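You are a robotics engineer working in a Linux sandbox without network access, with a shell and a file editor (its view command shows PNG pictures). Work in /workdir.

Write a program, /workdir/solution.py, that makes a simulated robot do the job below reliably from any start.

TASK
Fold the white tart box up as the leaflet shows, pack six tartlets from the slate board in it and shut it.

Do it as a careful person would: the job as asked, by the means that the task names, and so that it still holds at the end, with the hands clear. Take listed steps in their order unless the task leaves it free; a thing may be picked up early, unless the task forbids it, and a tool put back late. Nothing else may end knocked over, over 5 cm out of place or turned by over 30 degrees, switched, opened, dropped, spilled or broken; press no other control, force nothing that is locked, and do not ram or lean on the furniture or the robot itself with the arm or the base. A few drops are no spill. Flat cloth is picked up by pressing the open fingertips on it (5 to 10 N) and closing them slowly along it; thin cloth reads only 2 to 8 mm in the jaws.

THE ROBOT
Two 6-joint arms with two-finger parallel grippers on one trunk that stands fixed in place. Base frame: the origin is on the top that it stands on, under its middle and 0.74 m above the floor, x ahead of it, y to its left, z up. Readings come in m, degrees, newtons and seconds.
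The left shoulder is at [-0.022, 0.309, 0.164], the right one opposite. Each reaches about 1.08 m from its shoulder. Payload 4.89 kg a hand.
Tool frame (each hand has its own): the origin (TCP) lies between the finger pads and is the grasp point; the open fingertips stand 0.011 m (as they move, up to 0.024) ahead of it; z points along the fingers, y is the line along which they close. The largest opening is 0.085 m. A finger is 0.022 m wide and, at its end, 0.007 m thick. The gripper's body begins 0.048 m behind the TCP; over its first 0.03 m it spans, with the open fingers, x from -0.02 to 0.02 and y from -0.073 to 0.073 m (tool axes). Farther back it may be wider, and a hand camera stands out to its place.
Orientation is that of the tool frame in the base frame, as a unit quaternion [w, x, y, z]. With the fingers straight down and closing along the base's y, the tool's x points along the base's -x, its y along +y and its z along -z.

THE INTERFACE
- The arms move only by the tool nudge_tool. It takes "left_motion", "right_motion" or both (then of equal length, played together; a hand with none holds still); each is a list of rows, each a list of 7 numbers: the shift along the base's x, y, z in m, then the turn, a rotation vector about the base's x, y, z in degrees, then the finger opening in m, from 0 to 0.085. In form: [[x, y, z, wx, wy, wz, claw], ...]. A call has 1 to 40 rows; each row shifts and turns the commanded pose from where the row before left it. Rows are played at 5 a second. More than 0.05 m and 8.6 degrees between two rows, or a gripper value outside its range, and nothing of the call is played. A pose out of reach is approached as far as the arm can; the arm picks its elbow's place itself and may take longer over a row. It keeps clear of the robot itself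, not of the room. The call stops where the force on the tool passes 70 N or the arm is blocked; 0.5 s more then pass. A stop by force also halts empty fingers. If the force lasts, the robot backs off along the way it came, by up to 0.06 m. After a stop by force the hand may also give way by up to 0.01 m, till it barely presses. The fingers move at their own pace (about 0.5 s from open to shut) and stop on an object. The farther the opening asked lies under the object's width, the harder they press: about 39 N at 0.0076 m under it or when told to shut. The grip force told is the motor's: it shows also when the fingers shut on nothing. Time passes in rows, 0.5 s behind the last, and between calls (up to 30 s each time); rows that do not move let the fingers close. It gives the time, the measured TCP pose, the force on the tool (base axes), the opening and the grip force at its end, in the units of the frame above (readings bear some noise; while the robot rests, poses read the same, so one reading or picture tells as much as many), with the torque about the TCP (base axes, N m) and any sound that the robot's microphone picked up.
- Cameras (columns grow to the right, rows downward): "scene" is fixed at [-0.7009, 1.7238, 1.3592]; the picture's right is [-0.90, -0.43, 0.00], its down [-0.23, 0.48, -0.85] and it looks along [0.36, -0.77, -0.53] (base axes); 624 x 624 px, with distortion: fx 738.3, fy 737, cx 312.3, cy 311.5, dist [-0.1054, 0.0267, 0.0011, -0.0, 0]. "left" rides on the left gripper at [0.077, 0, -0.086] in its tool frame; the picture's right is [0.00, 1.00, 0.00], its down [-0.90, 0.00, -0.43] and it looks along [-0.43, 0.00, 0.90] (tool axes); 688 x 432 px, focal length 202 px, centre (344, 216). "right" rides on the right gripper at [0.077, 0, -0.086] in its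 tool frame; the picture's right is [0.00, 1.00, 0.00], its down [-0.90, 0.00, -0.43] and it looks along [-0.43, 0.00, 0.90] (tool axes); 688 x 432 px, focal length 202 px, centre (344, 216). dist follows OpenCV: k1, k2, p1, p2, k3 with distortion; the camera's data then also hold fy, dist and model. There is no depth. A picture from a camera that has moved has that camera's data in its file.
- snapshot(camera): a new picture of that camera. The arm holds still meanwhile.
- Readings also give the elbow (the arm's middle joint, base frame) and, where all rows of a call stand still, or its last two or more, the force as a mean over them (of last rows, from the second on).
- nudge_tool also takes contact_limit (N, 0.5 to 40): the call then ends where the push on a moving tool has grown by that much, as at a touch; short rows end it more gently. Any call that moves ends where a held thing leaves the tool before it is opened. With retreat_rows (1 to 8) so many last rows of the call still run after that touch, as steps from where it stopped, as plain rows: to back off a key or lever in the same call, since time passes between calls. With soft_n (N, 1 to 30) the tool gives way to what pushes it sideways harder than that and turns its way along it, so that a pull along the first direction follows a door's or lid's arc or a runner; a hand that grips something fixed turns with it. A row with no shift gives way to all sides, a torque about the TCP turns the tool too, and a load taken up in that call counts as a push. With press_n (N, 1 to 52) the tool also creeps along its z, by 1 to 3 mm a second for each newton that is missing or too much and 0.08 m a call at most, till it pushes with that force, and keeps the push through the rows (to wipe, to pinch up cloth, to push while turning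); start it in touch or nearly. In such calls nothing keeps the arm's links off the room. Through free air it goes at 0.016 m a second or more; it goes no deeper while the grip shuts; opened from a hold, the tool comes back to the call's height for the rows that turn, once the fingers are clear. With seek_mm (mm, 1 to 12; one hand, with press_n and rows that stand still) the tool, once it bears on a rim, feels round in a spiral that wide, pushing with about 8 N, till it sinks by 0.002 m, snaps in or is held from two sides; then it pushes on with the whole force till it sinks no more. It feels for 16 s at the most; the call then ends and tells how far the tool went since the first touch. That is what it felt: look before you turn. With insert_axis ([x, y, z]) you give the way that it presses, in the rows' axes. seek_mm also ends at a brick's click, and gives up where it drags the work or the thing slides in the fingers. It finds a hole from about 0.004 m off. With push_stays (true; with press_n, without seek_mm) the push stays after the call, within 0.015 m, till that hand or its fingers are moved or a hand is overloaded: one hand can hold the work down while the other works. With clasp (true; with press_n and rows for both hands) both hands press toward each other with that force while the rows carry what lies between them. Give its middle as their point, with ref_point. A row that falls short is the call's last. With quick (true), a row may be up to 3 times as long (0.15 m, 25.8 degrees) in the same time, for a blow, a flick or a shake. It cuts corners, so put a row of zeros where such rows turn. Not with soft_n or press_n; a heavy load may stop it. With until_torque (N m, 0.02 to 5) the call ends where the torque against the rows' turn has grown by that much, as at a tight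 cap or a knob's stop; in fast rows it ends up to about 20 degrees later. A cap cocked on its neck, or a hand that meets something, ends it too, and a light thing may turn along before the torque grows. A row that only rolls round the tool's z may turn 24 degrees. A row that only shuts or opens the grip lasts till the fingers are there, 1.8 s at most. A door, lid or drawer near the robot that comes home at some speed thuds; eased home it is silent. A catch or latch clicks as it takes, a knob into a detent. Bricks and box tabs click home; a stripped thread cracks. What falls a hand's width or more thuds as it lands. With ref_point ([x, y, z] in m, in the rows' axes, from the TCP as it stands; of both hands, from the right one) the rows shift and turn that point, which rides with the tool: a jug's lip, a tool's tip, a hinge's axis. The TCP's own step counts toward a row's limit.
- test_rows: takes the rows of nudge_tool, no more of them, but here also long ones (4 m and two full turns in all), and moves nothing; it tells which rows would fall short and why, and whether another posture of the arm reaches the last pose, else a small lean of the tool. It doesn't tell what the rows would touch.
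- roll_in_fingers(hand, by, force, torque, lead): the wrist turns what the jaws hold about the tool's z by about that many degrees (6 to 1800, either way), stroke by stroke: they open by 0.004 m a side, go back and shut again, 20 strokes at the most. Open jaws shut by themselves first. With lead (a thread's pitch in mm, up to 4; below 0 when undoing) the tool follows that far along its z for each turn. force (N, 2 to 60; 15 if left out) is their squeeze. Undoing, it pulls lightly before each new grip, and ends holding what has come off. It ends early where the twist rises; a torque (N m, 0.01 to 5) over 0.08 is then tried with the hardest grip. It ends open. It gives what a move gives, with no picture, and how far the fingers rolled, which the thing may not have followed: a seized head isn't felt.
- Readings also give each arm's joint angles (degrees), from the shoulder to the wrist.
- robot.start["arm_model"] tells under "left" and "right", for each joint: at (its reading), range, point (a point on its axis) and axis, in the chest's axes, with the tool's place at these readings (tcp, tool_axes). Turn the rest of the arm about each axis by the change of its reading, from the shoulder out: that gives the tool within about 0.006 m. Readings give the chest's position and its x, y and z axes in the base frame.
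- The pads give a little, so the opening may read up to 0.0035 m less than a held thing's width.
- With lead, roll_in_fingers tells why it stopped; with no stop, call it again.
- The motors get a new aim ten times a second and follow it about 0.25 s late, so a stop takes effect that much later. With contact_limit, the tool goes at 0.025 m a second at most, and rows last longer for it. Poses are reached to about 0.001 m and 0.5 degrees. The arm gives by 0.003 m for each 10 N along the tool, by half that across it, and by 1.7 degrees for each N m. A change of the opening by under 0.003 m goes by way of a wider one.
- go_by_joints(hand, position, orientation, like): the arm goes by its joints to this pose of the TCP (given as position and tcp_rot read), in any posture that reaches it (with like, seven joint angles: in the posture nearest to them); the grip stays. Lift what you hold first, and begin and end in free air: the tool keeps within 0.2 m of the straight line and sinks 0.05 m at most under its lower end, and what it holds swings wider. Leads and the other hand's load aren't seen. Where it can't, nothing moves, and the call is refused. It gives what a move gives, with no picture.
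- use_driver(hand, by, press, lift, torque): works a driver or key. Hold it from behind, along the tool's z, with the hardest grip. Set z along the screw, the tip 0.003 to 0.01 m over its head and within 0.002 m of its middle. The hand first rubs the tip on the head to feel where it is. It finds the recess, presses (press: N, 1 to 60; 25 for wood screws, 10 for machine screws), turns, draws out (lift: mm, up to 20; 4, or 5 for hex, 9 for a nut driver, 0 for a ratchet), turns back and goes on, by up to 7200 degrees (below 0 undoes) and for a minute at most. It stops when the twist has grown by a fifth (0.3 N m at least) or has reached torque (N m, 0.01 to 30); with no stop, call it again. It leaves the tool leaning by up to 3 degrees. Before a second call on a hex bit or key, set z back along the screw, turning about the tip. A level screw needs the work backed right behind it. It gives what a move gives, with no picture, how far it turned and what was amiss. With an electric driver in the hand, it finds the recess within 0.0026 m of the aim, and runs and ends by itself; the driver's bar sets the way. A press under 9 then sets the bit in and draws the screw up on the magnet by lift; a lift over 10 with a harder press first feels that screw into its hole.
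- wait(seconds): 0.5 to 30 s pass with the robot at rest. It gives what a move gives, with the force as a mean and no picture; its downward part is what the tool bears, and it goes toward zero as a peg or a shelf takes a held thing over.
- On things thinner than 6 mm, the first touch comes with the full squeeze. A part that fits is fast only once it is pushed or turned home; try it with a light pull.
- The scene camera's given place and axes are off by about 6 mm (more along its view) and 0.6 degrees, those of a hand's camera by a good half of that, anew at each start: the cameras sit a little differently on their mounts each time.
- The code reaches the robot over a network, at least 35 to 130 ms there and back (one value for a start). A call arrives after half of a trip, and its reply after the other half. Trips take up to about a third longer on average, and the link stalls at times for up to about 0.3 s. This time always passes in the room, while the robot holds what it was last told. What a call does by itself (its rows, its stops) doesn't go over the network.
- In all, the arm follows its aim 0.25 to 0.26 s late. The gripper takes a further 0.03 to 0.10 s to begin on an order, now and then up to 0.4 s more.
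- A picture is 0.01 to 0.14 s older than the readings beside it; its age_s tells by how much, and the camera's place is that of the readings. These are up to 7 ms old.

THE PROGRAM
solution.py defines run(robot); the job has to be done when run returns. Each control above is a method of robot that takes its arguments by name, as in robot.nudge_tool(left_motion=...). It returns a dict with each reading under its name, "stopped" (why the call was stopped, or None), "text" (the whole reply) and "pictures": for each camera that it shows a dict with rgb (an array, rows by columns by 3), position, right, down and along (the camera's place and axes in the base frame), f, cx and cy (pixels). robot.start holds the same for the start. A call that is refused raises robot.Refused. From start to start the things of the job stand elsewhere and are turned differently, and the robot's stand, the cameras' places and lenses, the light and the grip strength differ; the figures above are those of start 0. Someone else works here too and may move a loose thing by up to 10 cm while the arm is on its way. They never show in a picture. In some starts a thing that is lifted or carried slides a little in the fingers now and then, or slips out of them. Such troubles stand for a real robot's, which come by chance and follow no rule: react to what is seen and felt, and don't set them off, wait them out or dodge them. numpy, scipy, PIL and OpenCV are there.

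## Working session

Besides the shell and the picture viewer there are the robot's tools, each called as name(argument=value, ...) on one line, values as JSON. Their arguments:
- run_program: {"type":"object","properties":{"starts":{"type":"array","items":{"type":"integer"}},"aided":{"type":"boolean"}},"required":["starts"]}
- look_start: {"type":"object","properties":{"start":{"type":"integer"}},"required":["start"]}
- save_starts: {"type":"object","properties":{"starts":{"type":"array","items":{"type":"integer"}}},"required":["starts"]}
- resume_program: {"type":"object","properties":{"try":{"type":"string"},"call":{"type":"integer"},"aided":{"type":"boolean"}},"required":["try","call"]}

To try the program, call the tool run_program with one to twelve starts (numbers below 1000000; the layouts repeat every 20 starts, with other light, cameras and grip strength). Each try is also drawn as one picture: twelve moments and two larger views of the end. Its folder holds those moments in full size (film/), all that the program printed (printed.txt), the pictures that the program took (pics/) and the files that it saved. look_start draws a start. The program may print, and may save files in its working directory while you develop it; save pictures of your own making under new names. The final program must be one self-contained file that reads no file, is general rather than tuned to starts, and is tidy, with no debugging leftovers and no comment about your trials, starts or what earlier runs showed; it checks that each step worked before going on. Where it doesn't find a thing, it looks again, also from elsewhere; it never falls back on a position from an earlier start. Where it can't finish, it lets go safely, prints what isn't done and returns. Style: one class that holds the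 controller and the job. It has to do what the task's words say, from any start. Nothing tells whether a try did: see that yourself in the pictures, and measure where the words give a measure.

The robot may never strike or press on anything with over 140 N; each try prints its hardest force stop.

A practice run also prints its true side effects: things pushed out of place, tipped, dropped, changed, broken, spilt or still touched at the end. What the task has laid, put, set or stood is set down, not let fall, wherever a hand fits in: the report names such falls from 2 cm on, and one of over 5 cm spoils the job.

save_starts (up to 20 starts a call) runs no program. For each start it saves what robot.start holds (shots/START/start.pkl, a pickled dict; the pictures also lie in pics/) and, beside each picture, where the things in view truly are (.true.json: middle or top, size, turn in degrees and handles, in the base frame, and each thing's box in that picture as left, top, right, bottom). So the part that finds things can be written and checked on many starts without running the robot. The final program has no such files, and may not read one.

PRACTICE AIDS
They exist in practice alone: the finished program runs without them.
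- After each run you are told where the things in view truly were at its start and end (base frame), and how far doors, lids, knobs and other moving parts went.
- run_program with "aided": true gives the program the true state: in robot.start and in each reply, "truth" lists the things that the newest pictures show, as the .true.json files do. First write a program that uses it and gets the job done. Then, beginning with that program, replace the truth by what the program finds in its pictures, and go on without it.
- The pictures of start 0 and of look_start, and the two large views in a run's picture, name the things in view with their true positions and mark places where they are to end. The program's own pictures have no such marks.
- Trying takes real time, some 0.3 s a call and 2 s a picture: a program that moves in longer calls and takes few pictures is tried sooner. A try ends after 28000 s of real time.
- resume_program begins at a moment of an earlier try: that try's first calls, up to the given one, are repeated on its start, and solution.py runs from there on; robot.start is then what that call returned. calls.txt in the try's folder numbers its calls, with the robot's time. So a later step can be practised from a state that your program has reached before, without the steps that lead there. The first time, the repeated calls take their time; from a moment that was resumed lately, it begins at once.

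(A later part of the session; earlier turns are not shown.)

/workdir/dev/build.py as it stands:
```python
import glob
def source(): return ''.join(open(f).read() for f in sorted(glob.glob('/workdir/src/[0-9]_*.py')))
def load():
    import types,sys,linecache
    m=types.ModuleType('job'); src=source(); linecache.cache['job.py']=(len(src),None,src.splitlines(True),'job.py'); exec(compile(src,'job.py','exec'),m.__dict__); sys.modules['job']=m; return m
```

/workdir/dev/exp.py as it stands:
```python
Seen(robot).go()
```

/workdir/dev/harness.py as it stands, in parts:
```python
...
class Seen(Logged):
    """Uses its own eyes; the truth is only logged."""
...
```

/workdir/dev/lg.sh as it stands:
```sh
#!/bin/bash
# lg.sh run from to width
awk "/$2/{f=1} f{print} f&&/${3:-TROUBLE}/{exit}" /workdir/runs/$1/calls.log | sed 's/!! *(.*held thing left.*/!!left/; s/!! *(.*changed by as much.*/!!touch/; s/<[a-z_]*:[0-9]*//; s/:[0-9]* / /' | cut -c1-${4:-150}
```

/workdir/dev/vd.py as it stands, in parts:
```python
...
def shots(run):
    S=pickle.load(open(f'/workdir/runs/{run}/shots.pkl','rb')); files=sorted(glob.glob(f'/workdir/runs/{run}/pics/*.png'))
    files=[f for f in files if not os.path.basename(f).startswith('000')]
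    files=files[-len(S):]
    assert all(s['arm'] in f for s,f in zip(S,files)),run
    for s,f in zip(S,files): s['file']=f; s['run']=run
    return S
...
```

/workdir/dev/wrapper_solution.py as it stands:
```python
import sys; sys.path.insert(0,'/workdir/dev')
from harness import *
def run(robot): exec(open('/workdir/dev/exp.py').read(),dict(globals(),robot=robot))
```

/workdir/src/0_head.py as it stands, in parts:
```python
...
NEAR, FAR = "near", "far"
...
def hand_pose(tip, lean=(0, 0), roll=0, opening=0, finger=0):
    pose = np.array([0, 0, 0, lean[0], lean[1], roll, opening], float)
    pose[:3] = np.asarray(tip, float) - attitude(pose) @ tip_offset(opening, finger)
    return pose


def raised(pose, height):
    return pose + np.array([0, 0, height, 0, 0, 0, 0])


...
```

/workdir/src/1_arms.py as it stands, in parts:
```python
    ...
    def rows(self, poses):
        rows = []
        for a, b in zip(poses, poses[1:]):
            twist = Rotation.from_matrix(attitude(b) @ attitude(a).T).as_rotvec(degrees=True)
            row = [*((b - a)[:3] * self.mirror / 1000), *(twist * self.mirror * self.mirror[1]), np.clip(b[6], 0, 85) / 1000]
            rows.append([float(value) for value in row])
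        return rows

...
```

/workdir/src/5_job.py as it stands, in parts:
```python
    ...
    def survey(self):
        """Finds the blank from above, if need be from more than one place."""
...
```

View /workdir/runs/084_start310/film.png

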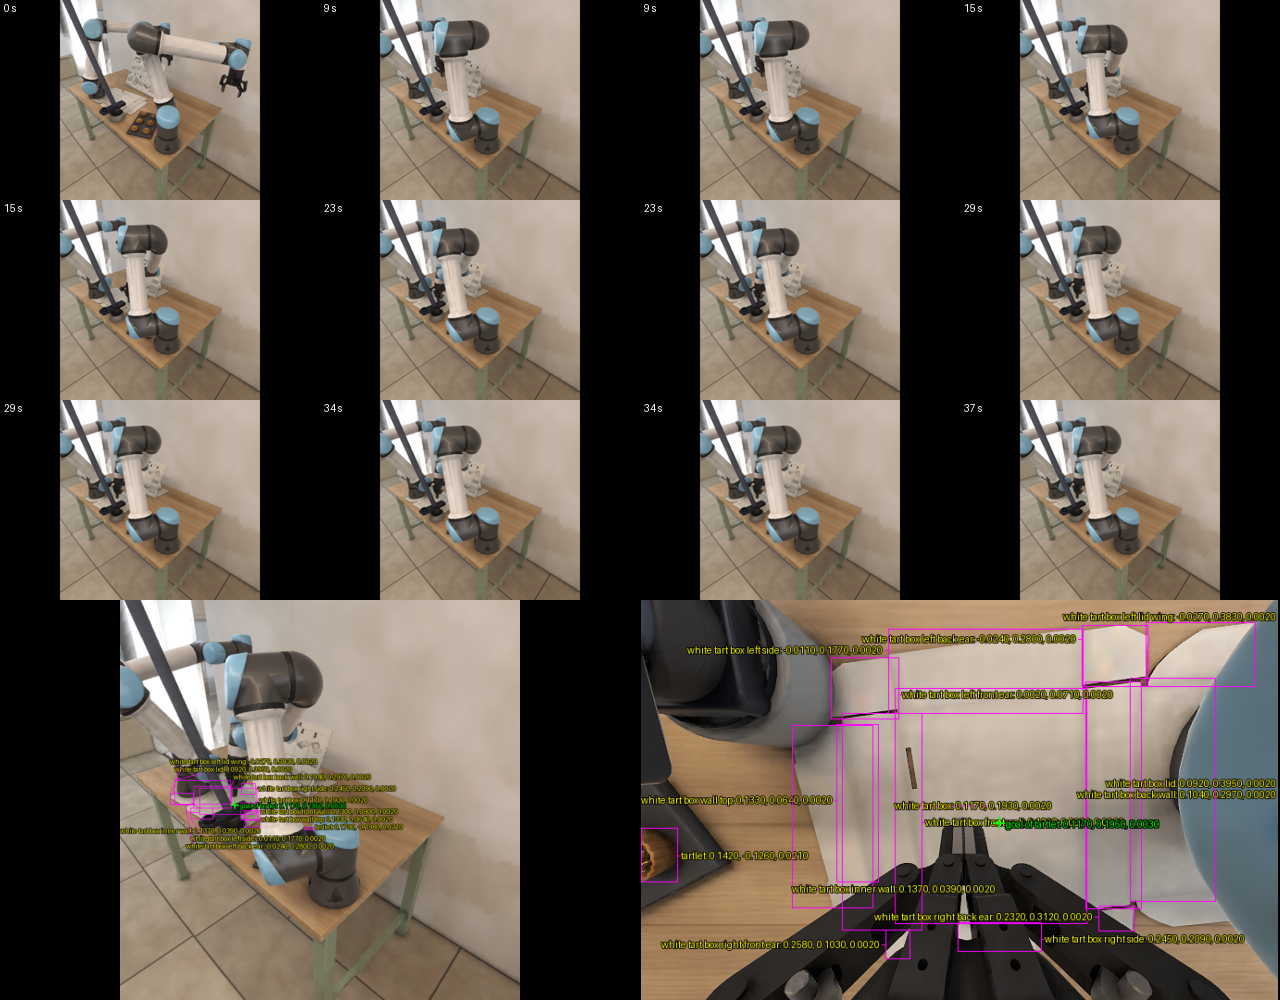

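```bash
cd /workdir; cp solution.py dev/final_084.py; cp dev/wrapper_solution.py solution.py; echo 'Seen(robot).go(0,1)' > dev/exp.py; ls runs/084_start306/pics | grep png | tail -32 | tr '\n' ' '; echo; ls runs/084_start305/pics | grep png | sed -n 48,80p | tr '\n' ' '; ./dev/lg.sh 083_start223 '== 5' '== 6' 170
```

```text
252_left.png 253_right.png 259_left.png 260_right.png 267_left.png 268_right.png 280_left.png 281_right.png 289_left.png 290_right.png 297_left.png 298_right.png 313_left.png 314_right.png 323_left.png 324_right.png 370_left.png 371_right.png 376_left.png 377_right.png 383_left.png 384_right.png 391_left.png 392_right.png 402_left.png 403_right.png 427_left.png 428_right.png 433_left.png 434_right.png 443_left.png 444_right.png 
230_right.png 231_left.png 250_right.png 251_left.png 263_right.png 264_left.png 270_right.png 271_left.png 279_right.png 280_left.png 291_right.png 292_left.png 300_right.png 301_left.png 308_right.png 309_left.png 315_right.png 316_left.png 322_right.png 323_left.png 330_right.png 331_left.png 343_right.png 344_left.png 352_right.png 353_left.png 367_right.png 368_left.png 377_right.png 378_left.png 405_right.png 406_left.png 411_right.png == 5 rolling the front wall (from call 215, 371.8 s)
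216 travel  f[96,-204,127] F[0,0,0] w0.0  
218 travel  n[110,0,88] F[0,1,0] w33.5  
219 travel  n[109,0,65] F[0,-1,1] w33.5  
   spot [110.6, 205.7, -10.1] moved [0.1, 0.5, -0.1] err [-0.1, 0.1, -0.5] support 190
223 slide  n[109,0,22] F[0,1,2] w33.5  
224 grip  n[109,0,21] F[0,0,0] w2.9  
225 slide  n[109,0,22] F[0,0,0] w2.9 box[129.1, 205.7, 0.1] 
226 grip  n[109,0,23] F[0,0,0] w30.2  
227 lift  n[109,0,73] F[0,0,0] w30.2  
   spot [129.0, 205.4, -0.4] moved [-1.0, 0.4, -0.4] err [-0.2, -0.3, -0.4] support 219
231 travel  f[42,-217,127] F[0,0,0] w0.0  
233 travel  n[64,-99,88] F[0,-1,1] w0.2  
234 travel  n[65,-100,12] F[0,-1,0] w0.2  
236 touch_down  n[65,-99,5] F[0,-1,1] w0.2 miss8  !!touch
237 hold  n[66,-99,3] F[-5,2,32] w0.2  
238 travel  f[11,-195,96] F[0,1,0] w0.0  
239 travel  f[12,-195,71] F[0,0,0] w0.0  
   spot [129.3, 205.1, -0.4] moved [0.3, -0.3, -0.1] err [0.1, -0.8, -0.5] support 115
243 catch_edge  f[12,-195,6] F[0,-1,0] w0.0  
245 catch_edge  f[12,-195,0] F[0,0,3] w0.0  
246 catch_edge  f[12,-186,0] F[0,-6,4] w0.0  
247 catch_edge  f[12,-186,0] F[0,-11,5] w0.0  
248 lift_edge  f[10,-161,36] F[-5,-13,13] w0.0 miss5 IW=48 WT=12 box[133.9, 210.6, -2.3]t1 
249 lift_edge  f[13,-195,3] F[-1,0,-1] w0.0 IW=21 WT=2 
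   spot [132.9, 210.2, -2.5] moved [3.6, 4.9, -2.0] err [-1.3, -0.0, -0.2] support 77
   confirm {'inner' (22.7, 20.6)} [-0.7, -0.2, -0.5]
252 fold_up  f[12,-197,3] F[-1,0,-1] w0.0  
253 fold_up  f[12,-182,2] F[0,-2,0] w0.0  
254 fold_up  f[12,-171,22] F[0,-3,-1] w0.0 IW=38 WT=11 
255 fold_up  f[12,-131,31] F[0,-5,3] w0.0 IW=101 WT=15 
256 fold_up  f[12,-131,30] F[0,-4,2] w0.0  
257 fold_up  f[11,-170,107] F[0,0,0] w0.0 WT=4 IW=54 box[134.9, 210.2, -2.8]t1 
   spot [133.9, 209.9, -2.8] moved [0.4, -0.0, -0.1] err [-1.0, -0.3, -0.0] support 116
   confirm {'inner' (51.5, 53.7)} [-0.8, -0.4, -0.1]
260 travel  f[47,-221,126] F[0,-1,0] w0.0  
262 lift  n[64,-101,61] F[-1,-1,0] w0.2 miss12 box[133.9, 210.2, -2.8] 
264 travel  n[66,40,89] F[0,0,-1] w0.2  
265 travel  n[65,41,13] F[0,-1,-1] w0.2  
267 touch_down  n[65,40,8] F[1,0,1] w0.2 miss11  !!touch
268 hold  n[65,40,7] F[-5,-1,33] w0.2  
269 travel  f[0,-181,111] F[0,0,1] w26.3  
270 travel  f[0,-181,76] F[0,0,0] w26.3  
272 lift_front  f[0,-170,58] F[0,0,0] w26.3  
   spot [133.3, 209.3, -2.8] moved [-0.8, -0.6, 0.1] err [-1.1, -1.0, -0.1] support 139
275 lift_front  f[0,-146,20] F[0,0,0] w26.3  
276 grip  f[0,-145,21] F[0,1,1] w2.9  
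277 lift_front  f[0,-91,70] F[0,-3,0] w2.9 IW=42 FW=67 box[134.9, 210.3, -2.9] 
278 lift_front  f[0,-123,55] F[0,2,-1] w2.9 IW=47 FW=36 
279 grip  f[0,-123,56] F[0,0,0] w26.0 FW=32 
280 lift_front  f[1,-125,95] F[0,0,0] w26.0  
281 roll_front  f[0,-159,20] F[0,-1,1] w0.0  
   spot [133.7, 209.6, -2.9] moved [0.4, 0.4, -0.1] err [-1.2, -0.7, -0.1] support 131
284 sweep  f[-25,-90,45] F[3,-3,2] w0.0 IW=52 FW=88 LF=89 RF=89 
285 sweep  f[-38,-65,55] F[-1,-2,5] w0.0 IW=79 WT=10 LF=91 FW=91 
286 sweep  f[-39,-71,43] F[-1,0,5] w29.0 WT=11 IW=99 LF=89 FW=86 
287 sweep  f[-39,-69,36] F[0,1,6] w29.0 IW=109 FW=89 
288 sweep  f[-39,-67,33] F[1,1,11] w29.6 miss5 WT=16 IW=112 LF=91 
289 sweep  f[-39,-68,27] F[1,2,13] w28.7 miss7 WT=20 IW=116 LS=84 
290 sweep  f[-39,-70,22] F[-2,1,16] w24.8 miss7 WT=29 IW=118 RS=85 
291 sweep  f[-38,-73,14] F[-1,1,7] w18.7 miss4 IW=123 WT=39 RS=87 LS=87 
292 sweep  f[-38,-76,12] F[2,4,6] w12.2 WT=51 
293 lift  n[65,41,67] F[0,-1,0] w0.2 miss10 IW=121 WT=56 
295 lock_front  n[87,-80,66] F[-1,1,0] w0.2 WT=57 
297 grip  f[-39,-78,10] F[1,0,5] w9.3 WT=59 
298 lock_front  n[88,-81,51] F[-6,1,24] w0.2 miss7 IW=119 WT=61 
299 lock_front  n[88,-81,51] F[-8,1,31] w0.2 miss9 IW=115 WT=65 
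300 lock_front  n[89,-80,50] F[-6,1,32] w0.2 miss10 IW=108 WT=72 RS=88 LS=88 
301 lock_front  n[89,-80,49] F[-6,0,36] w0.2 miss11 IW=101 WT=80  heard click, click
302 lock_front  n[89,-80,49] F[-6,2,40] w0.2 miss13  
303 lock_front  n[89,-80,48] F[-7,3,47] w0.2 miss14 IW=97 WT=83 box[135.3, 209.3, -3.0]t1 
304 lock_front  n[88,-80,60] F[0,0,1] w0.2 box[134.3, 209.6, -3.0] 
305 lock_front  n[64,40,120] F[0,0,0] w0.2  
306 grip  f[-39,-79,9] F[0,0,0] w25.4 WT=82 
307 lift  f[-38,-79,79] F[0,1,0] w25.4  
   spot [132.8, 209.0, -3.1] moved [-0.9, -0.6, -0.2] err [-1.5, -0.1, -0.4] support 204
   confirm {'front' (88.9, 89.4)} [-1.5, 0.0, -0.4]
== 6 raising the back wall and lid (from call 310, 524.0 s)
```

run_program(starts=[310], aided=true)

```text
start 310: the program ran to its end; ended at 38 s after 29 calls; force stops 0; side effects: none; picture: runs/085_start310/film.png
truly, at the start (base frame, m): white tart box middle [0.159, 0.144, 0.002], turned 9.0 degrees; tartlet middle [0.073, -0.162, 0.021], turned 31.0 degrees; tartlet middle [0.179, -0.198, 0.021], turned 172.0 degrees; tartlet middle [0.142, -0.126, 0.021], turned 125.0 degrees; tartlet middle [0.003, -0.198, 0.021], turned -63.0 degrees; tartlet middle [0.109, -0.233, 0.021], turned 78.0 degrees; tartlet middle [0.04, -0.269, 0.021], turned -16.0 degrees; tart box leaflet middle [0.465, 0.204, 0.133], turned -90.0 degrees; white tart box right front ear middle [0.304, 0.06, 0.002], turned to -0.0 degrees (shut 90.0, open 0.0); white tart box right side middle [0.287, 0.165, 0.002], turned to 0.0 degrees (shut 90.0, open 0.0); white tart box inner wall middle [0.185, -0.01, 0.002], turned to 0.0 degrees (shut 90.0, open 0.0); white tart box wall top middle [0.181, 0.015, 0.002], turned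 to -0.0 degrees (shut 90.0, open 0.0); white tart box front wall middle [0.176, 0.041, 0.002], turned to -0.0 degrees (shut 90.0, open 0.0)
truly, at the end (base frame, m): white tart box middle [0.118, 0.192, 0.002], turned 7.0 degrees; white tart box inside top [0.118, 0.194, 0.003], turned 7.0 degrees; tartlet middle [0.179, -0.198, 0.021], turned 172.0 degrees; tartlet middle [0.142, -0.126, 0.021], turned 125.0 degrees; white tart box front wall middle [0.132, 0.089, 0.002], turned to 0.1 degrees (shut 90.0, open 0.0); white tart box wall top middle [0.135, 0.063, 0.002], turned to -0.0 degrees (shut 90.0, open 0.0); white tart box inner wall middle [0.138, 0.038, 0.002], turned to -0.0 degrees (shut 90.0, open 0.0); white tart box left side middle [-0.01, 0.176, 0.002], turned to 0.1 degrees (shut 90.0, open 0.0); white tart box back wall middle [0.105, 0.295, 0.002], turned to 0.0 degrees (shut 90.0, open 0.0); white tart box left front ear middle [0.004, 0.07, 0.002], turned to 0.0 degrees (shut 90.0, open 0.0); white tart box right side middle [0.247, 0.208, 0.002], turned to 0.2 degrees (shut 90.0, open 0.0); white tart box right front ear middle [0.26, 0.103, 0.002], turned to 0.0 degrees (shut 90.0, open 0.0); white tart box left back ear middle [-0.023, 0.278, 0.002], turned to 0.1 degrees (shut 90.0, open 0.0); white tart box right back ear middle [0.233, 0.311, 0.002], turned to 0.1 degrees (shut 90.0, open 0.0); white tart box lid middle [0.093, 0.394, 0.002], turned to -0.0 degrees (shut 90.0, open 0.0); white tart box left lid wing middle [-0.026, 0.381, 0.002], turned to 0.1 degrees (shut 90.0, open 0.0)
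truly, parts that move: white tart box right front ear turns from 90 (shut) to 0 (open) degrees: -0 at the start, -0 to -0 on the way, 0 at the end; white tart box right side turns from 90 (shut) to 0 (open) degrees: 0 at the start, 0 to 0.2 on the way, 0.2 at the end; white tart box inner wall turns from 90 (shut) to 0 (open) degrees: 0 at the start, 0 to 0 on the way, -0 at the end; white tart box wall top turns from 90 (shut) to 0 (open) degrees: -0 at the start, -0 to -0 on the way, -0 at the end; white tart box front wall turns from 90 (shut) to 0 (open) degrees: -0 at the start, -0 to 0.1 on the way, 0.1 at the end; white tart box right back ear turns from 90 (shut) to 0 (open) degrees: 0 at the start, 0 to 0.1 on the way, 0.1 at the end; white tart box back wall turns from 90 (shut) to 0 (open) degrees: -0 at the start, -0 to -0 on the way, 0 at the end; white tart box right lid wing turns from 90 (shut) to 0 (open) degrees: 0 at the start, 0 to 0 on the way, 0 at the end
call 14 Trouble in placing the blank: a hand does not reach its place.
call 19 Trouble in placing the blank: a hand does not reach its place.
call 24 Trouble in placing the blank: a hand does not reach its place.
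Not done: placing the blank.
73 s real
```

```bash
cd /workdir; grep -v '^ *File\|^    [a-z~^]\|^Runtime' runs/085_start310/calls.log | cut -c1-220; python - <<'E'
import pickle,numpy as np
for s in pickle.load(open('/workdir/runs/085_start310/shots.pkl','rb'))[-1:]: print(s['poses'],s['joints'])
E
```

```text
== 0 finding the blank (from call 0, 0.0 s)
1 survey<attempt:1144  n[474,-23,349] F[0,0,0] w0.0 f[412,-591,346] F[-1,0,0] w0.0 box[159.0, 144.0, 9.0] 
2 survey<attempt:1145  n[291,189,336] F[0,-1,0] w0.0 f[289,-191,339] F[0,-1,0] w0.0  
5 survey<attempt:1150  n[185,131,306] F[1,1,0] w0.0 f[13,-10,224] F[0,-1,0] w0.0 miss4  
   spot [158.5, 138.5, 9.3] moved [-0.3, -1.1, -0.4] err [-0.7, -5.1, -0.1] support 233
== 1 placing the blank (from call 7, 9.2 s)
8 travel<touch_down:349  f[6,-45,85] F[0,0,-1] w0.0  
9 travel<touch_down:353  f[5,-46,12] F[0,0,0] w0.0  
11 touch_down<drag_blank:567  f[4,-47,6] F[2,0,1] w0.0 miss9  !! (right hand): the force on the tool changed by as much as was asked; the 
12 drag_blank<learn_cameras:597  f[-45,27,5] F[2,-5,15] w0.0 miss4 box[118.6, 192.0, 7.5] 
13 drag_blank<learn_cameras:598  f[-46,27,26] F[0,0,-1] w0.0  
14 travel<drag_blank:349  f[-3,-36,49] F[0,0,1] w0.0 miss133  
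TROUBLE   File "/workdir/dev/harness.py", line 49, in settle
                                             ~~~~~~~~~~~~~~^^^

== 1 again (from call 14, 25.6 s)
15 let_go<start_over:1179  f[-3,-36,52] F[0,-1,0] w0.0 miss75  
16 let_go<start_over:1179  n[229,70,306] F[0,0,0] w0.0  
17 travel<start_over:349  n[229,70,306] F[0,0,0] w0.0  
19 travel<start_over:349  f[-3,-36,52] F[-1,1,0] w0.0 miss186  
TROUBLE   File "/workdir/dev/harness.py", line 49, in settle
                                             ~~~~~~~~~~~~~~^^^

== 1 again (from call 19, 31.2 s)
20 let_go<start_over:1179  f[-3,-36,52] F[0,0,0] w0.0 miss75  
21 let_go<start_over:1179  n[230,71,307] F[0,0,0] w0.0  
22 travel<start_over:349  n[230,71,307] F[0,0,0] w0.0  
24 travel<start_over:349  f[-3,-36,52] F[0,0,0] w0.0 miss186  
TROUBLE   File "/workdir/dev/harness.py", line 49, in settle
                                             ~~~~~~~~~~~~~~^^^

25 let_go<attempt:1179  f[-3,-36,52] F[1,0,-1] w0.0 miss75  
26 let_go<attempt:1179  n[230,71,307] F[0,0,0] w0.0  
{'near': array([ 3.19400000e+02,  2.99900000e+02,  3.30400000e+02,  1.61851621e-01,
        1.62310124e-01, -8.98379187e+01,  0.00000000e+00]), 'far': array([ 1.72800000e+02,  1.32100000e+02,  2.47600000e+02, -1.62081305e-01,
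       -0.00000000e+00,  9.00000000e+01,  0.00000000e+00])} {'near': [-3.3, -33.6, 0.0, 115.6, 81.8, 89.8, -93.1], 'far': [64.7, 9.0, 0.0, 94.8, 103.9, 90.1, -25.2]}
```

```bash
cd /workdir; python - <<'E'
import cv2,numpy as np
P='runs/084_start306/pics/'
ims=[cv2.imread(P+n+'.png') for n in ('323_left','324_right','370_left','371_right','376_left','377_right')]
cv2.imwrite('/tmp/m.png',np.vstack([np.hstack(ims[i:i+2]) for i in (0,2,4)]))
E
sed -n 283,345p runs/084_start306/calls.txt | awk '{printf "%s:%s:%s ", $1,$2,substr($4,1,2)}'; echo; for r in runs/083_* runs/078_*; do echo $r $(grep -c lock_front $r/calls.log) $(grep -A0 'heard.*click' $r/calls.log | head -1 | cut -c1-130 | sed 's/<[a-z_]*:[0-9]*//'); done
```

```text
283:492.6:nu 284:496.6:nu 285:498.4:nu 286:500.0:nu 287:501.6:nu 288:503.2:nu 289:505.1:nu 290:506.5:nu 291:508.1:nu 292:508.9:go 293:512.3:nu 294:513.1:go 295:514.3:nu 296:517.7:nu 297:519.3:nu 298:520.7:nu 299:522.1:nu 300:523.5:nu 301:524.6:nu 302:525.9:nu 303:528.6:nu 304:530.2:nu 305:531.6:nu 306:533.0:nu 307:534.4:nu 308:535.6:nu 309:536.8:nu 310:539.6:nu 311:541.2:nu 312:542.6:nu 313:544.0:nu 314:545.4:nu 315:546.8:nu 316:548.0:nu 317:549.4:nu 318:552.3:nu 319:554.1:nu 320:557.5:nu 321:558.3:go 322:561.5:nu 323:562.3:go 324:562.4:sn 325:562.5:sn 326:565.3:nu 327:566.1:go 328:569.1:nu 329:569.9:go 330:570.0:sn 331:570.1:sn 332:572.5:nu 333:573.3:go 334:575.1:nu 335:575.9:nu 336:576.7:go 337:576.7:sn 338:576.8:sn 339:579.0:nu 340:580.5:nu 341:582.7:nu 342:583.9:nu 343:585.3:nu 344:586.1:go 345:586.2:sn 
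runs/083_start200 13 302 lock_front n[89,-80,49] F[-4,1,36] w0.0 miss11 heard: click, click
runs/083_start202 13 300 lock_front n[89,-80,49] F[-5,3,35] w0.0 miss11 IW=101 WT=80 RS=89 heard: click, click
runs/083_start204 13 302 lock_front n[89,-80,49] F[-5,3,35] w0.1 miss11 IW=100 WT=80 RS=89 LS=89 heard: click, click
runs/083_start215 13 310 lock_front n[89,-80,49] F[-9,4,38] w0.0 miss11 IW=101 WT=80 RF=90 heard: click, click
runs/083_start223 13 301 lock_front n[89,-80,49] F[-6,0,36] w0.2 miss11 IW=101 WT=80 heard: click, click
runs/083_start227 13 315 lock_front n[89,-80,49] F[-9,5,43] w0.0 miss13 IW=100 WT=80 heard: click, click
runs/083_start229 13 312 lock_front n[88,-80,49] F[-7,5,37] w0.0 miss11 IW=100 WT=81 heard: click, click
runs/083_start234 13 301 lock_front n[89,-80,49] F[-6,2,36] w0.0 miss11 IW=100 WT=81 RS=89 LS=89 heard: click, click
runs/078_start203 22 self.check("click" in self.heard, "the tabs do not click")
runs/078_start205 10 306 lock_front n[89,-79,49] F[-7,4,38] w0.0 miss11 IW=99 WT=81 heard: click, click
runs/078_start207 10 308 lock_front n[88,-80,49] F[-7,2,27] w0.0 miss8 IW=99 WT=82 heard: click, click
runs/078_start209 11 307 lock_front n[89,-80,50] F[-5,4,28] w0.0 miss9 IW=98 WT=81 RS=89 LS=89 !! (left hand): the held thing left the
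runs/078_start212 10 311 lock_front n[89,-80,49] F[-3,3,25] w0.2 miss8 IW=98 WT=82 LS=89 box[136.4, 209.6, -3.0] heard: click, click
runs/078_start214 11 298 lock_front n[89,-80,49] F[-2,2,25] w0.0 miss8 IW=98 WT=81 heard: click, click
runs/078_start216 10 305 lock_front n[88,-80,49] F[-6,2,22] w0.0 miss5 IW=99 WT=81 RS=89 heard: click, click
runs/078_start219 10 306 lock_front n[89,-80,49] F[-4,3,26] w0.0 miss8 IW=100 WT=81 RS=89 box[136.0, 208.3, -3.5] heard: click, click
```

View /tmp/m.png

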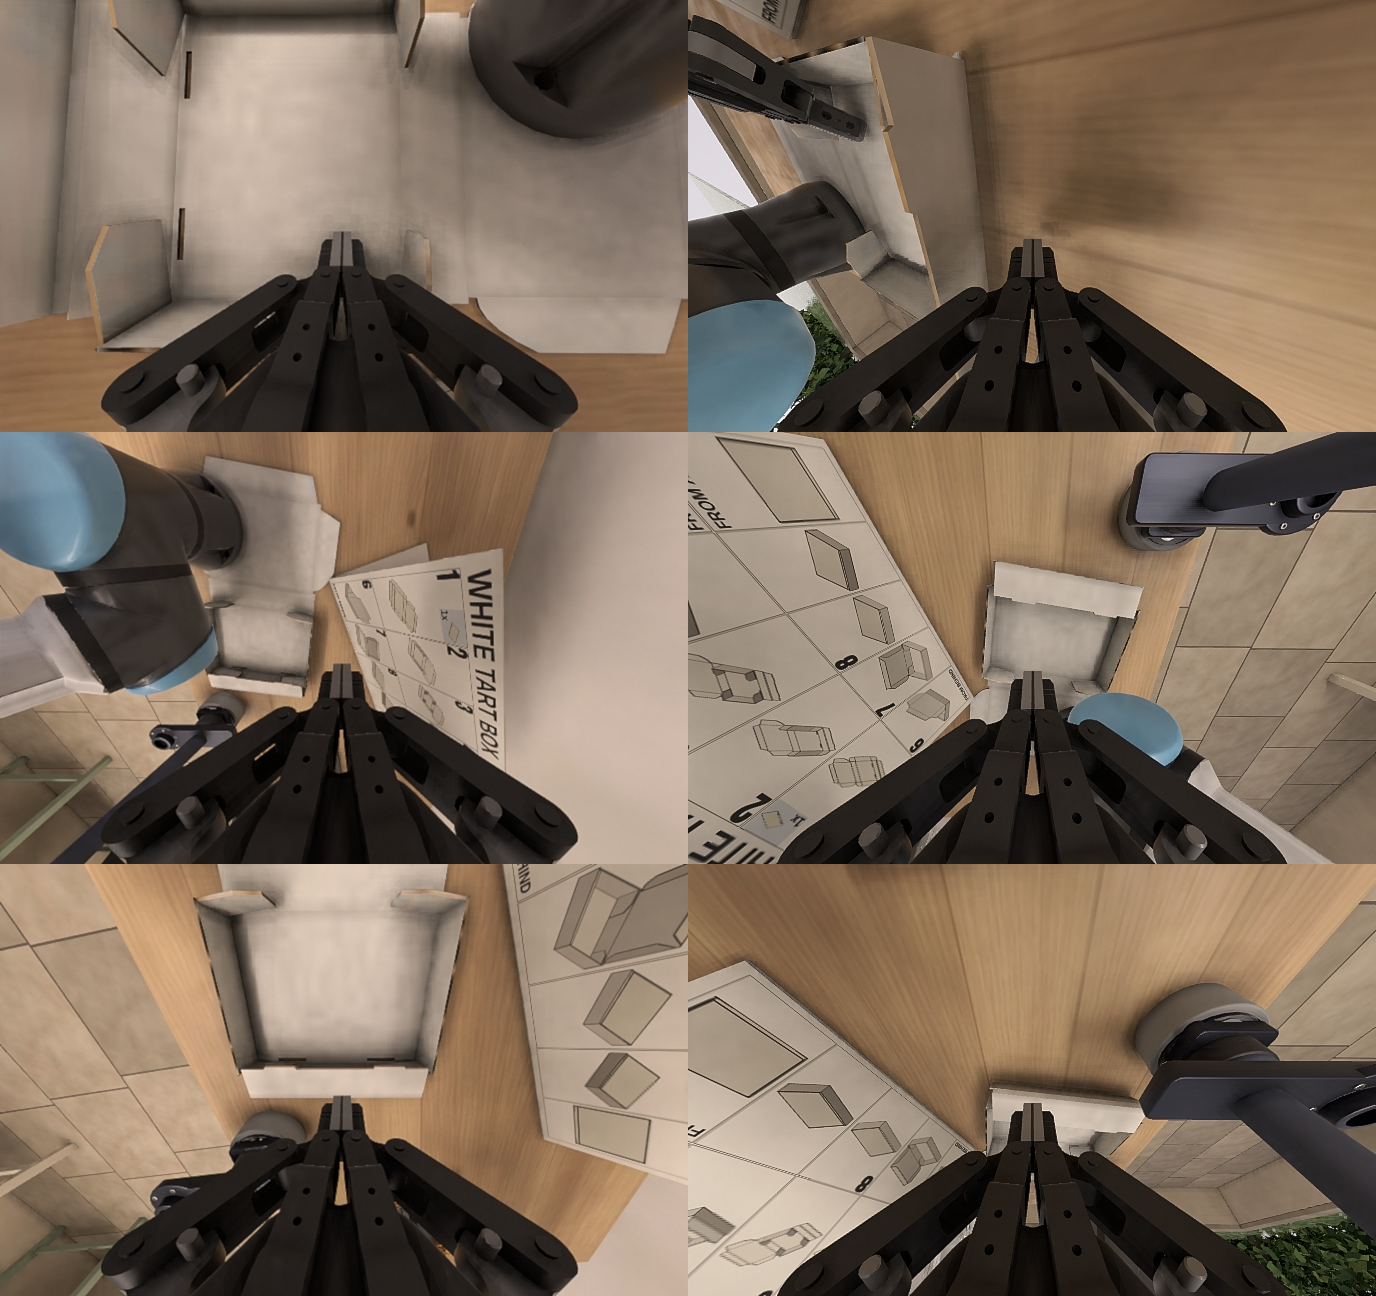

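```bash
cd /workdir; for r in 078_start203 078_start216 083_start227 083_start215; do echo "--- $r"; grep -v '^ *File\|^    [a-z~^]\|^Runtime' runs/$r/calls.log | awk '/roll_front/&&!f{f=1} f{print} f&&/TROUBLE|confirm/{exit}' | sed 's/!! *(.*held thing left.*/!!left/; s/<[a-z_]*:[0-9]*//' | tail -n +7 | cut -c1-140; done; cat runs/078_start203/printed.txt; ls -d runs/079* runs/08[0-2]*
```

```text
--- 078_start203
296 sweep  f[-39,-67,33] F[1,0,10] w30.0 miss5 WT=15 IW=111 LF=91 
297 sweep  f[-38,-68,28] F[-1,1,14] w29.4 miss7 WT=20 IW=114 RS=84 LS=84 
298 sweep  f[-38,-70,22] F[-1,-1,16] w25.7 miss7 WT=29 IW=117 
299 sweep  f[-39,-73,14] F[2,1,6] w19.1 IW=122 WT=39 RS=87 LS=87 
300 sweep  f[-38,-75,12] F[1,-2,0] w16.2 miss5 IW=124 WT=44 !!left
301 sweep  f[-38,-77,11] F[0,3,1] w12.7 WT=51 
302 lift  n[66,41,65] F[0,0,1] w0.0 miss12 IW=122 box[135.0, 208.6, -2.9] 
304 lock_front  n[88,-80,66] F[0,0,0] w0.0 WT=54 
306 lock_front  n[89,-80,51] F[-4,1,22] w0.0 miss7 IW=114 WT=64 
307 lock_front  n[89,-80,50] F[-6,4,31] w0.0 miss9 IW=109 WT=70 RS=88 LS=88 
308 lock_front  n[89,-80,50] F[-7,3,41] w0.0 miss12  
309 lock_front  n[89,-80,50] F[-8,3,48] w0.0 miss14 box[136.2, 208.8, -3.3]t1 
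310 lock_front  n[89,-80,49] F[-9,3,51] w0.0 miss15  
311 lock_front  n[90,-80,48] F[-6,6,55] w5.4 miss16  
312 lock_front  n[91,-80,48] F[-8,6,60] w6.1 miss18 box[137.1, 208.8, -3.7]t1 
TROUBLE   File "job.py", line 823, in fold_front
--- 078_start216
296 sweep  f[-37,-69,30] F[1,-2,6] w30.1 IW=118 
297 sweep  f[-37,-69,26] F[0,-3,14] w28.2 miss6 WT=17 LF=91 RS=85 
298 sweep  f[-37,-71,19] F[0,-2,10] w23.6 miss4 IW=124 WT=27 LS=86 
299 sweep  f[-37,-73,15] F[0,-1,11] w20.1 miss5 WT=35 RS=87 
300 sweep  f[-37,-78,12] F[0,-1,7] w11.0 IW=122 WT=54 
301 lift  n[64,40,67] F[0,0,0] w0.0 miss11 WT=56 LS=88 RF=90 
303 lock_front  n[87,-81,67] F[0,0,0] w0.0  
305 lock_front  n[88,-80,49] F[-6,2,22] w0.0 miss5 IW=99 WT=81 RS=89  heard: click, click
306 lock_front  n[88,-80,49] F[-7,2,28] w0.0 miss8 box[137.6, 210.1, -3.2] 
307 lock_front  n[88,-80,49] F[-6,3,37] w0.0 miss10 IW=94 WT=86 
308 lock_front  n[89,-80,48] F[-11,3,45] w0.0 miss12 IW=90 WT=90 LS=89 
309 lock_front  n[89,-80,48] F[-10,3,48] w0.0 miss14 box[138.6, 210.1, -3.2]t1 
310 lock_front  n[65,39,121] F[0,0,0] w0.0  
311 grip  f[-37,-78,9] F[0,0,0] w25.8  
312 lift  f[-38,-77,80] F[0,-1,-1] w25.8  
   spot [137.5, 210.6, -3.0] moved [2.0, 0.2, -0.5] err [-0.8, 1.0, -0.1] support 229
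   confirm {'front': (87.7, 89.3)} [-0.7, 1.1, -0.1]
--- 083_start227
299 sweep  f[-39,-68,33] F[2,-1,12] w29.6 miss6 WT=13 IW=114 LF=91 RF=91 
300 sweep  f[-39,-68,30] F[-2,-2,21] w28.1 miss9 WT=20 IW=116 RS=84 LS=84 
301 sweep  f[-39,-71,21] F[0,-1,14] w24.0 miss6 WT=32 RS=86 LS=86 
302 sweep  f[-38,-73,15] F[0,0,0] w19.1 miss4 IW=123 WT=38 !!left
303 sweep  f[-38,-73,15] F[0,1,8] w18.9 miss4  
304 sweep  f[-38,-77,10] F[1,5,0] w12.9 WT=51 RS=88 LS=88 !!left
305 sweep  f[-38,-78,10] F[3,7,0] w10.7 WT=54 
306 lift  n[64,40,66] F[0,0,0] w0.0 miss11 IW=121 box[135.8, 205.8, -2.8] 
308 lock_front  n[87,-80,67] F[0,0,1] w0.0  
310 grip  f[-38,-80,9] F[0,0,0] w9.2 WT=58 
311 lock_front  n[88,-80,51] F[-5,3,27] w0.0 miss7 IW=119 WT=60 
312 lock_front  n[89,-80,51] F[-8,2,31] w0.0 miss9  
313 lock_front  n[89,-80,51] F[-5,1,34] w0.0 miss11 box[136.8, 206.2, -3.2]t1 
314 lock_front  n[89,-80,50] F[-7,2,40] w0.0 miss12 IW=115 WT=65 
315 lock_front  n[89,-80,49] F[-9,5,43] w0.0 miss13 IW=100 WT=80  heard: click, click
316 lock_front  n[89,-80,49] F[-10,5,48] w0.0 miss14  
317 lock_front  n[88,-80,60] F[1,0,0] w0.0  
318 lock_front  n[64,40,120] F[0,0,0] w0.0  
319 grip  f[-39,-80,10] F[0,0,0] w26.6  
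320 lift  f[-38,-79,80] F[0,0,0] w26.6  
   spot [136.7, 206.0, -3.5] moved [0.9, -2.4, -0.7] err [0.1, 0.2, -0.3] support 262
   confirm {'front': (88.4, 89.5)} [0.0, 0.3, -0.3]
--- 083_start215
297 sweep  f[-38,-69,34] F[1,-6,14] w30.9 miss6 WT=13 IW=113 
298 sweep  f[-38,-70,30] F[-1,-7,21] w29.6 miss9 WT=19 IW=115 LS=84 
299 sweep  f[-38,-71,22] F[2,-6,18] w25.0 miss7 WT=30 IW=117 RS=86 LS=86 box[134.8, 209.2, -2.8] 
300 sweep  f[-38,-74,15] F[0,-3,11] w19.0 miss4 IW=123 WT=38 
301 sweep  f[-38,-78,12] F[0,0,9] w11.1 WT=53 RS=87 LS=87 
302 lift  n[62,41,67] F[0,0,0] w0.0 miss11 box[134.4, 208.2, -2.6] 
304 lock_front  n[88,-80,66] F[0,0,0] w0.0 IW=121 WT=56 box[135.4, 209.1, -2.7] 
306 grip  f[-38,-79,9] F[0,0,0] w9.3 WT=58 
307 lock_front  n[88,-80,51] F[-6,0,24] w0.0 miss7 IW=119 WT=60 
308 lock_front  n[88,-81,51] F[-8,1,32] w0.0 miss9  
309 lock_front  n[88,-81,51] F[-8,2,35] w0.0 miss11 IW=115 WT=64 
310 lock_front  n[89,-80,49] F[-9,4,38] w0.0 miss11 IW=101 WT=80 RF=90  heard: click, click
311 lock_front  n[89,-80,49] F[-8,4,44] w0.0 miss13  
312 lock_front  n[89,-80,48] F[-9,4,48] w0.0 miss14 IW=97 WT=84 RS=89 LS=89 
313 lock_front  n[88,-80,60] F[-1,0,-1] w0.0 box[134.7, 210.1, -2.7] 
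314 lock_front  n[65,40,121] F[0,0,1] w0.0  
315 grip  f[-39,-78,9] F[0,0,0] w25.6 WT=82 
316 lift  f[-38,-79,79] F[0,1,0] w25.6  
   spot [134.2, 211.1, -2.9] moved [-0.1, 0.9, -0.5] err [-0.6, 1.3, -0.1] support 236
   confirm {'front': (88.4, 89.4)} [-0.6, 1.3, -0.1]
call 312 Trouble in rolling the front wall: the tabs do not click.
call 377 Trouble in rolling the front wall: the inner wall does not go down.
call 477 Trouble in raising the back wall and lid: the lid has not come up.
call 531 Trouble in folding in the wings: a wing does not fold.
Not done: folding in the wings, folding in the flap, packing the tartlets, shutting the box.
1661 s real
runs/079_start205
runs/080_start205
runs/081_start205
runs/082_start205
```

```bash
cd /workdir; sed -n 1,60p dev/dry2.py | cut -c1-220; grep -n "^def \|^class " dev/model.py dev/space.py dev/dry.py | cut -c1-170; cat dev/ed.py
```

```text
import sys; sys.path.insert(0,'/workdir/dev')
from an import *
import build,inspect
job=build.load()
SH={'base':'base','front':'FW','top':'WT','inner':'IW','back':'BW','lid':'LID','flap':'FL','right side':'RS','left side':'LS','right front ear':'RF','left front ear':'LF','right back ear':'RB','left back ear':'LB','right
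class Dry(job.TartBoxJob):
    def __init__(s,box,mirrored=False):
        s.mirrored=mirrored; s.mirror=np.ones(3); s.arm={NEAR:'left',FAR:'right'}; s.reply={'stopped':None}; s.log=[]; s.box=np.array(box,float); s.folds=dict.fromkeys(job.PANELS,0.); s.heard=''; s.mounts={}
        s.aim={NEAR:job.NEAR_PARK.copy(),FAR:np.array([170,130,190,0,0,90,0.])}; s.now=dict(s.aim); s.stage=''; s.temp={}; s.spare=None; s.tarts=[np.array([*t,12],float) for t in[(216,-138),(140,-152),(231,-216),(63,-167
        model.LEAFSIDE=-1 if mirrored else 1
    def measured(s,h): return s.now[h].copy()
    def opening(s,h): return 8
    def force(s,h): return np.array([10.,10,3])
    def check(s,*a): pass
    def settle(s,*a): pass
    def locate(s,*a,**k): pass
    def confirm(s,e,*r): s.folds.update(e)
    def view(s,h): pass
    def fit(s,v,b,*a,**k): return b,0,999
    def find_tartlets(s): return s.tarts
    def pack_one(s,p,*a): super().pack_one(p,*a); s.tarts=[t for t in s.tarts if np.linalg.norm(t[:2]-p[:2])>1]+[s.slot_place(a[0])]
    def take_tartlet(s,*a): super().take_tartlet(*a); return True
    def touch_down(s,h,p,l,r): s.travel(h,s.at((*p,14),l,r),110); s.move(h,s.at((*p,4),l,r))
    def catch_edge(s,hand,pose,w,out): s.move(hand,job.raised(pose(w+7,0,2),-1)); return -1
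    def panel_pose(s,panel,folds,*a,**k):
        p=super().panel_pose(panel,folds,*a,**k); s.temp[tuple(np.round(p,3))]=({**s.folds,**folds},s.box.copy()); return p
    def send(s,poses,options):
        fn=[f.function for f in inspect.stack(0)[2:9] if f.function not in('move','play','<module>','<lambda>','run','settle','dry','go')][::-1]
        n=len(next(iter(poses.values())))
        for i in range(1,n):
            for h,p in poses.items(): s.now[h]=p[i]
            key=[s.temp[k] for h in poses if (k:=tuple(np.round(s.now[h],3))) in s.temp]
            if i%2==0 or i==n-1 or key: s.log.append((s.stage+':'+'/'.join(fn[1:3]),list(poses),dict(s.now),key[0] if key else None))
        s.calls=getattr(s,'calls',0)+1; s.time=getattr(s,'time',0)+n*.2+.4
def margins(log):
    out={}
    for name,hands,now,state in log:
        S={h:sph(h,now[h]) for h in now}; m={}
        for h in hands:
            if S[h] is None: m[h,'ik']=-999
            else: m.update({(h,k):v for k,v in S[h][1].items()})
        if all(S.values()):
            m[hands[0],'NF']=model.gap(S[NEAR][0],S[FAR][0])[0]*1e3-8
            if state:
                C=card.cloud(state[1],{SH[k]:v for k,v in state[0].items()},['BW','LID','FL','LW','RW']); X=np.vstack(list(C.values()))[::3]/1000
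                for h in now:
                    P,r,I=S[h][0]; k=I<8; m[h,'armcard']=(np.linalg.norm(P[k][:,None]-X[None],axis=2)-r[k][:,None]).min()*1e3
                m['card','mast']=model.mastgap((X,0*X[:,0],0*X[:,0]))[0]*1e3+10
        for k,v in m.items():
            if v<out.get((name,*k),(999,))[0]: out[(name,*k)]=(round(v),np.round(now.get(k[0],now[FAR])).astype(int).tolist())
    return out
def go(box,mirrored,first=1,last=99,limit=5):
    s=Dry(box,mirrored)
    for i,(name,step,_) in enumerate(s.steps()):
        if first<=i<=last: s.stage=str(i); step()
    for k,v in margins(s.log).items():
        if v[0]<limit: print(' ',*k,*v)
    print(box,mirrored,s.calls,'calls',round(s.time),'s'); return s
if __name__=='__main__':
    go((66,167,-11),False,limit=0); go((33,199,12),True,limit=0)
dev/model.py:4:def ik(side,p,R,flip=1):
dev/model.py:27:def handcaps(p,R,w):
dev/model.py:35:def spheres(caps):
dev/model.py:41:def gap(A,B):
dev/model.py:44:def mastgap(S):
dev/model.py:50:def leafgap(S):
dev/model.py:58:def margins(near=None,far=None):
dev/model.py:70:def bp(c,yaw):
dev/space.py:4:def things(k):
dev/space.py:14:def rect(t,m):
dev/space.py:24:def draw(boxes,out='/tmp/a.png',ang={}):
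dev/dry.py:4:class Dry:
dev/dry.py:26:def report(s,limit=10):
def sub(f,a,b):
    f='/workdir/'+('src/' if f[0].isdigit() else '')+f; t=open(f).read(); assert t.count(a)==1,(f,a,t.count(a)); open(f,'w').write(t.replace(a,b))
def func(f,name,text):
    """replace a method (with its decorators) by text"""
    import re
    f='/workdir/'+('src/' if f[0].isdigit() else '')+f; t=open(f).read(); m=re.search(r'(    @\w+\n)*    def '+name+r'\(.*?\n(?=\n    (def |@|# -----)|\n*\Z|\n\n\S)',t,re.S); assert m,name
    open(f,'w').write(t[:m.start()]+text.lstrip('\n')+t[m.end():])
```

```bash
cd /workdir; cat > dev/exp.py <<'E'
s=Seen(robot); s.survey()
for lean,roll in (((15,0),0),((15,0),60)):
  for y in (110,140,170,200):
    line=[]
    for x in (105,120,135,150,170):
        low=job.hand_pose((x,y,5),lean,roll); far=job.hand_pose((200,100,5),lean,roll); P=[s.aim[FAR],job.raised(far,120),far,low,job.raised(low,40),job.raised(low,80),job.raised(low,125),np.array([170,130,190,0,0,90,0.])]
        r=robot.test_rows(**{s.arm[FAR]+'_motion':s.rows(P)}); t=r['text']; line.append(t)
    import re
    print(roll,y,[ (re.findall(r'[Rr]ows? [\d, to]+',t) or ['ok'])[0] if 'short' in t else 'ok' for t in line])
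    if y==170 and roll==0: print(line[0][:400]); print(line[-1][:300])
E
python - <<'E'
import json,glob
for k in range(100,120):
    for f in glob.glob(f'/workdir/shots/{k}/pics/*.true.json'):
        d=json.load(open(f)); d=d if isinstance(d,list) else d.get('things',d)
        b=[t for t in d if t['name']=='white tart box']
        if b: print(k-100,b[0]['centre'][:2],b[0]['yaw'],end='; '); break
E
```

```text
0 [0.087, 0.157] -10.0; 1 [0.157, 0.199] -21.0; 2 [0.143, 0.156] 10.0; 3 [0.054, 0.173] 10.0; 4 [0.15, 0.184] -12.0; 5 [0.198, -0.152] -148.0; 6 [0.124, 0.158] 8.0; 7 [0.221, -0.149] 168.0; 8 [0.148, 0.172] -8.0; 9 [0.058, -0.185] 167.0; 10 [0.159, 0.144] 9.0; 11 [0.188, 0.133] 9.0; 12 [0.183, 0.138] 10.0; 13 [0.066, 0.167] -11.0; 14 [0.064, 0.187] 5.0; 15 [0.033, -0.199] 168.0; 16 [0.177, 0.167] -9.0; 17 [0.075, 0.191] 6.0; 18 [0.103, 0.169] -9.0; 19 [0.153, 0.152] -4.0; 
```

run_program(starts=[310], aided=true)

```text
start 310: the program ran to its end; ended at 12 s after 47 calls; force stops 0; side effects: none; picture: runs/086_start310/film.png
truly, at the start (base frame, m): white tart box middle [0.159, 0.144, 0.002], turned 9.0 degrees; tartlet middle [0.073, -0.162, 0.021], turned 31.0 degrees; tartlet middle [0.179, -0.198, 0.021], turned 172.0 degrees; tartlet middle [0.142, -0.126, 0.021], turned 125.0 degrees; tartlet middle [0.003, -0.198, 0.021], turned -63.0 degrees; tartlet middle [0.109, -0.233, 0.021], turned 78.0 degrees; tartlet middle [0.04, -0.269, 0.021], turned -16.0 degrees; tart box leaflet middle [0.465, 0.204, 0.133], turned -90.0 degrees; white tart box right front ear middle [0.304, 0.06, 0.002], turned to -0.0 degrees (shut 90.0, open 0.0); white tart box right side middle [0.287, 0.165, 0.002], turned to 0.0 degrees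 (shut 90.0, open 0.0); white tart box inner wall middle [0.185, -0.01, 0.002], turned to 0.0 degrees (shut 90.0, open 0.0); white tart box wall top middle [0.181, 0.015, 0.002], turned to -0.0 degrees (shut 90.0, open 0.0); white tart box front wall middle [0.176, 0.041, 0.002], turned to -0.0 degrees (shut 90.0, open 0.0)
truly, at the end (base frame, m): white tart box middle [0.159, 0.144, 0.002], turned 9.0 degrees; white tart box inside top [0.159, 0.146, 0.003], turned 9.0 degrees; white tart box front wall middle [0.176, 0.041, 0.002], turned to -0.0 degrees (shut 90.0, open 0.0); white tart box right side middle [0.287, 0.165, 0.002], turned to 0.0 degrees (shut 90.0, open 0.0); white tart box wall top middle [0.181, 0.015, 0.002], turned to -0.0 degrees (shut 90.0, open 0.0); white tart box back wall middle [0.142, 0.247, 0.002], turned to -0.0 degrees (shut 90.0, open 0.0); white tart box inner wall middle [0.185, -0.01, 0.002], turned to 0.0 degrees (shut 90.0, open 0.0); white tart box left side middle [0.032, 0.123, 0.002], turned to 0.0 degrees (shut 90.0, open 0.0); white tart box right front ear middle [0.304, 0.06, 0.002], turned to -0.0 degrees (shut 90.0, open 0.0); white tart box right back ear middle [0.27, 0.267, 0.002], turned to 0.0 degrees (shut 90.0, open 0.0); white tart box left front ear middle [0.049, 0.017, 0.002], turned to -0.0 degrees (shut 90.0, open 0.0); tart box leaflet middle [0.465, 0.204, 0.133], turned -90.0 degrees; white tart box left back ear middle [0.015, 0.225, 0.002], turned to 0.0 degrees (shut 90.0, open 0.0); white tart box lid middle [0.126, 0.344, 0.002], turned to 0.0 degrees (shut 90.0, open 0.0); white tart box right lid wing middle [0.243, 0.367, 0.002], turned to 0.0 degrees (shut 90.0, open 0.0); white tart box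 left lid wing middle [0.008, 0.328, 0.002], turned to 0.0 degrees (shut 90.0, open 0.0)
truly, parts that move: white tart box right front ear turns from 90 (shut) to 0 (open) degrees: -0 at the start, -0 to -0 on the way, -0 at the end; white tart box right side turns from 90 (shut) to 0 (open) degrees: 0 at the start, 0 to 0 on the way, 0 at the end; white tart box inner wall turns from 90 (shut) to 0 (open) degrees: 0 at the start, 0 to 0 on the way, 0 at the end; white tart box wall top turns from 90 (shut) to 0 (open) degrees: -0 at the start, -0 to -0 on the way, -0 at the end; white tart box front wall turns from 90 (shut) to 0 (open) degrees: -0 at the start, -0 to -0 on the way, -0 at the end; white tart box right back ear turns from 90 (shut) to 0 (open) degrees: 0 at the start, 0 to 0 on the way, 0 at the end; white tart box back wall turns from 90 (shut) to 0 (open) degrees: -0 at the start, -0 to -0 on the way, -0 at the end; white tart box right lid wing turns from 90 (shut) to 0 (open) degrees: 0 at the start, 0 to 0 on the way, 0 at the end
0 110 ['ok', 'ok', 'ok', 'ok', 'ok']
0 140 ['ok', 'ok', 'ok', 'ok', 'ok']
0 170 ['row 4, 5, 6, 7 ', 'row 5, 6, 7 ', 'ok', 'ok', 'ok']
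right hand would fall short: row 4, 5, 6, 7 (row 4: the arm would meet the other arm; short by 0.021 m and 0.0 degrees; another posture of the arm reaches the last pose)
every row is in reach
0 200 ['row 3, 4, 5, 6, 7 ', 'row 3, 4, 5, 6, 7 ', 'row 3, 4, 5, 6, 7 ', 'row 3, 4, 5, 6 ', 'ok']
60 110 ['ok', 'ok', 'ok', 'ok', 'ok']
60 140 ['ok', 'ok', 'ok', 'ok', 'ok']
60 170 ['row 4, 5, 6, 7 ', 'row 4, 5, 6, 7 ', 'ok', 'ok', 'ok']
60 200 ['row 3, 4, 5, 6, 7 ', 'row 3, 4, 5, 6, 7 ', 'row 4, 5, 6, 7 ', 'row 4, 5, 6, 7 ', 'ok']
```

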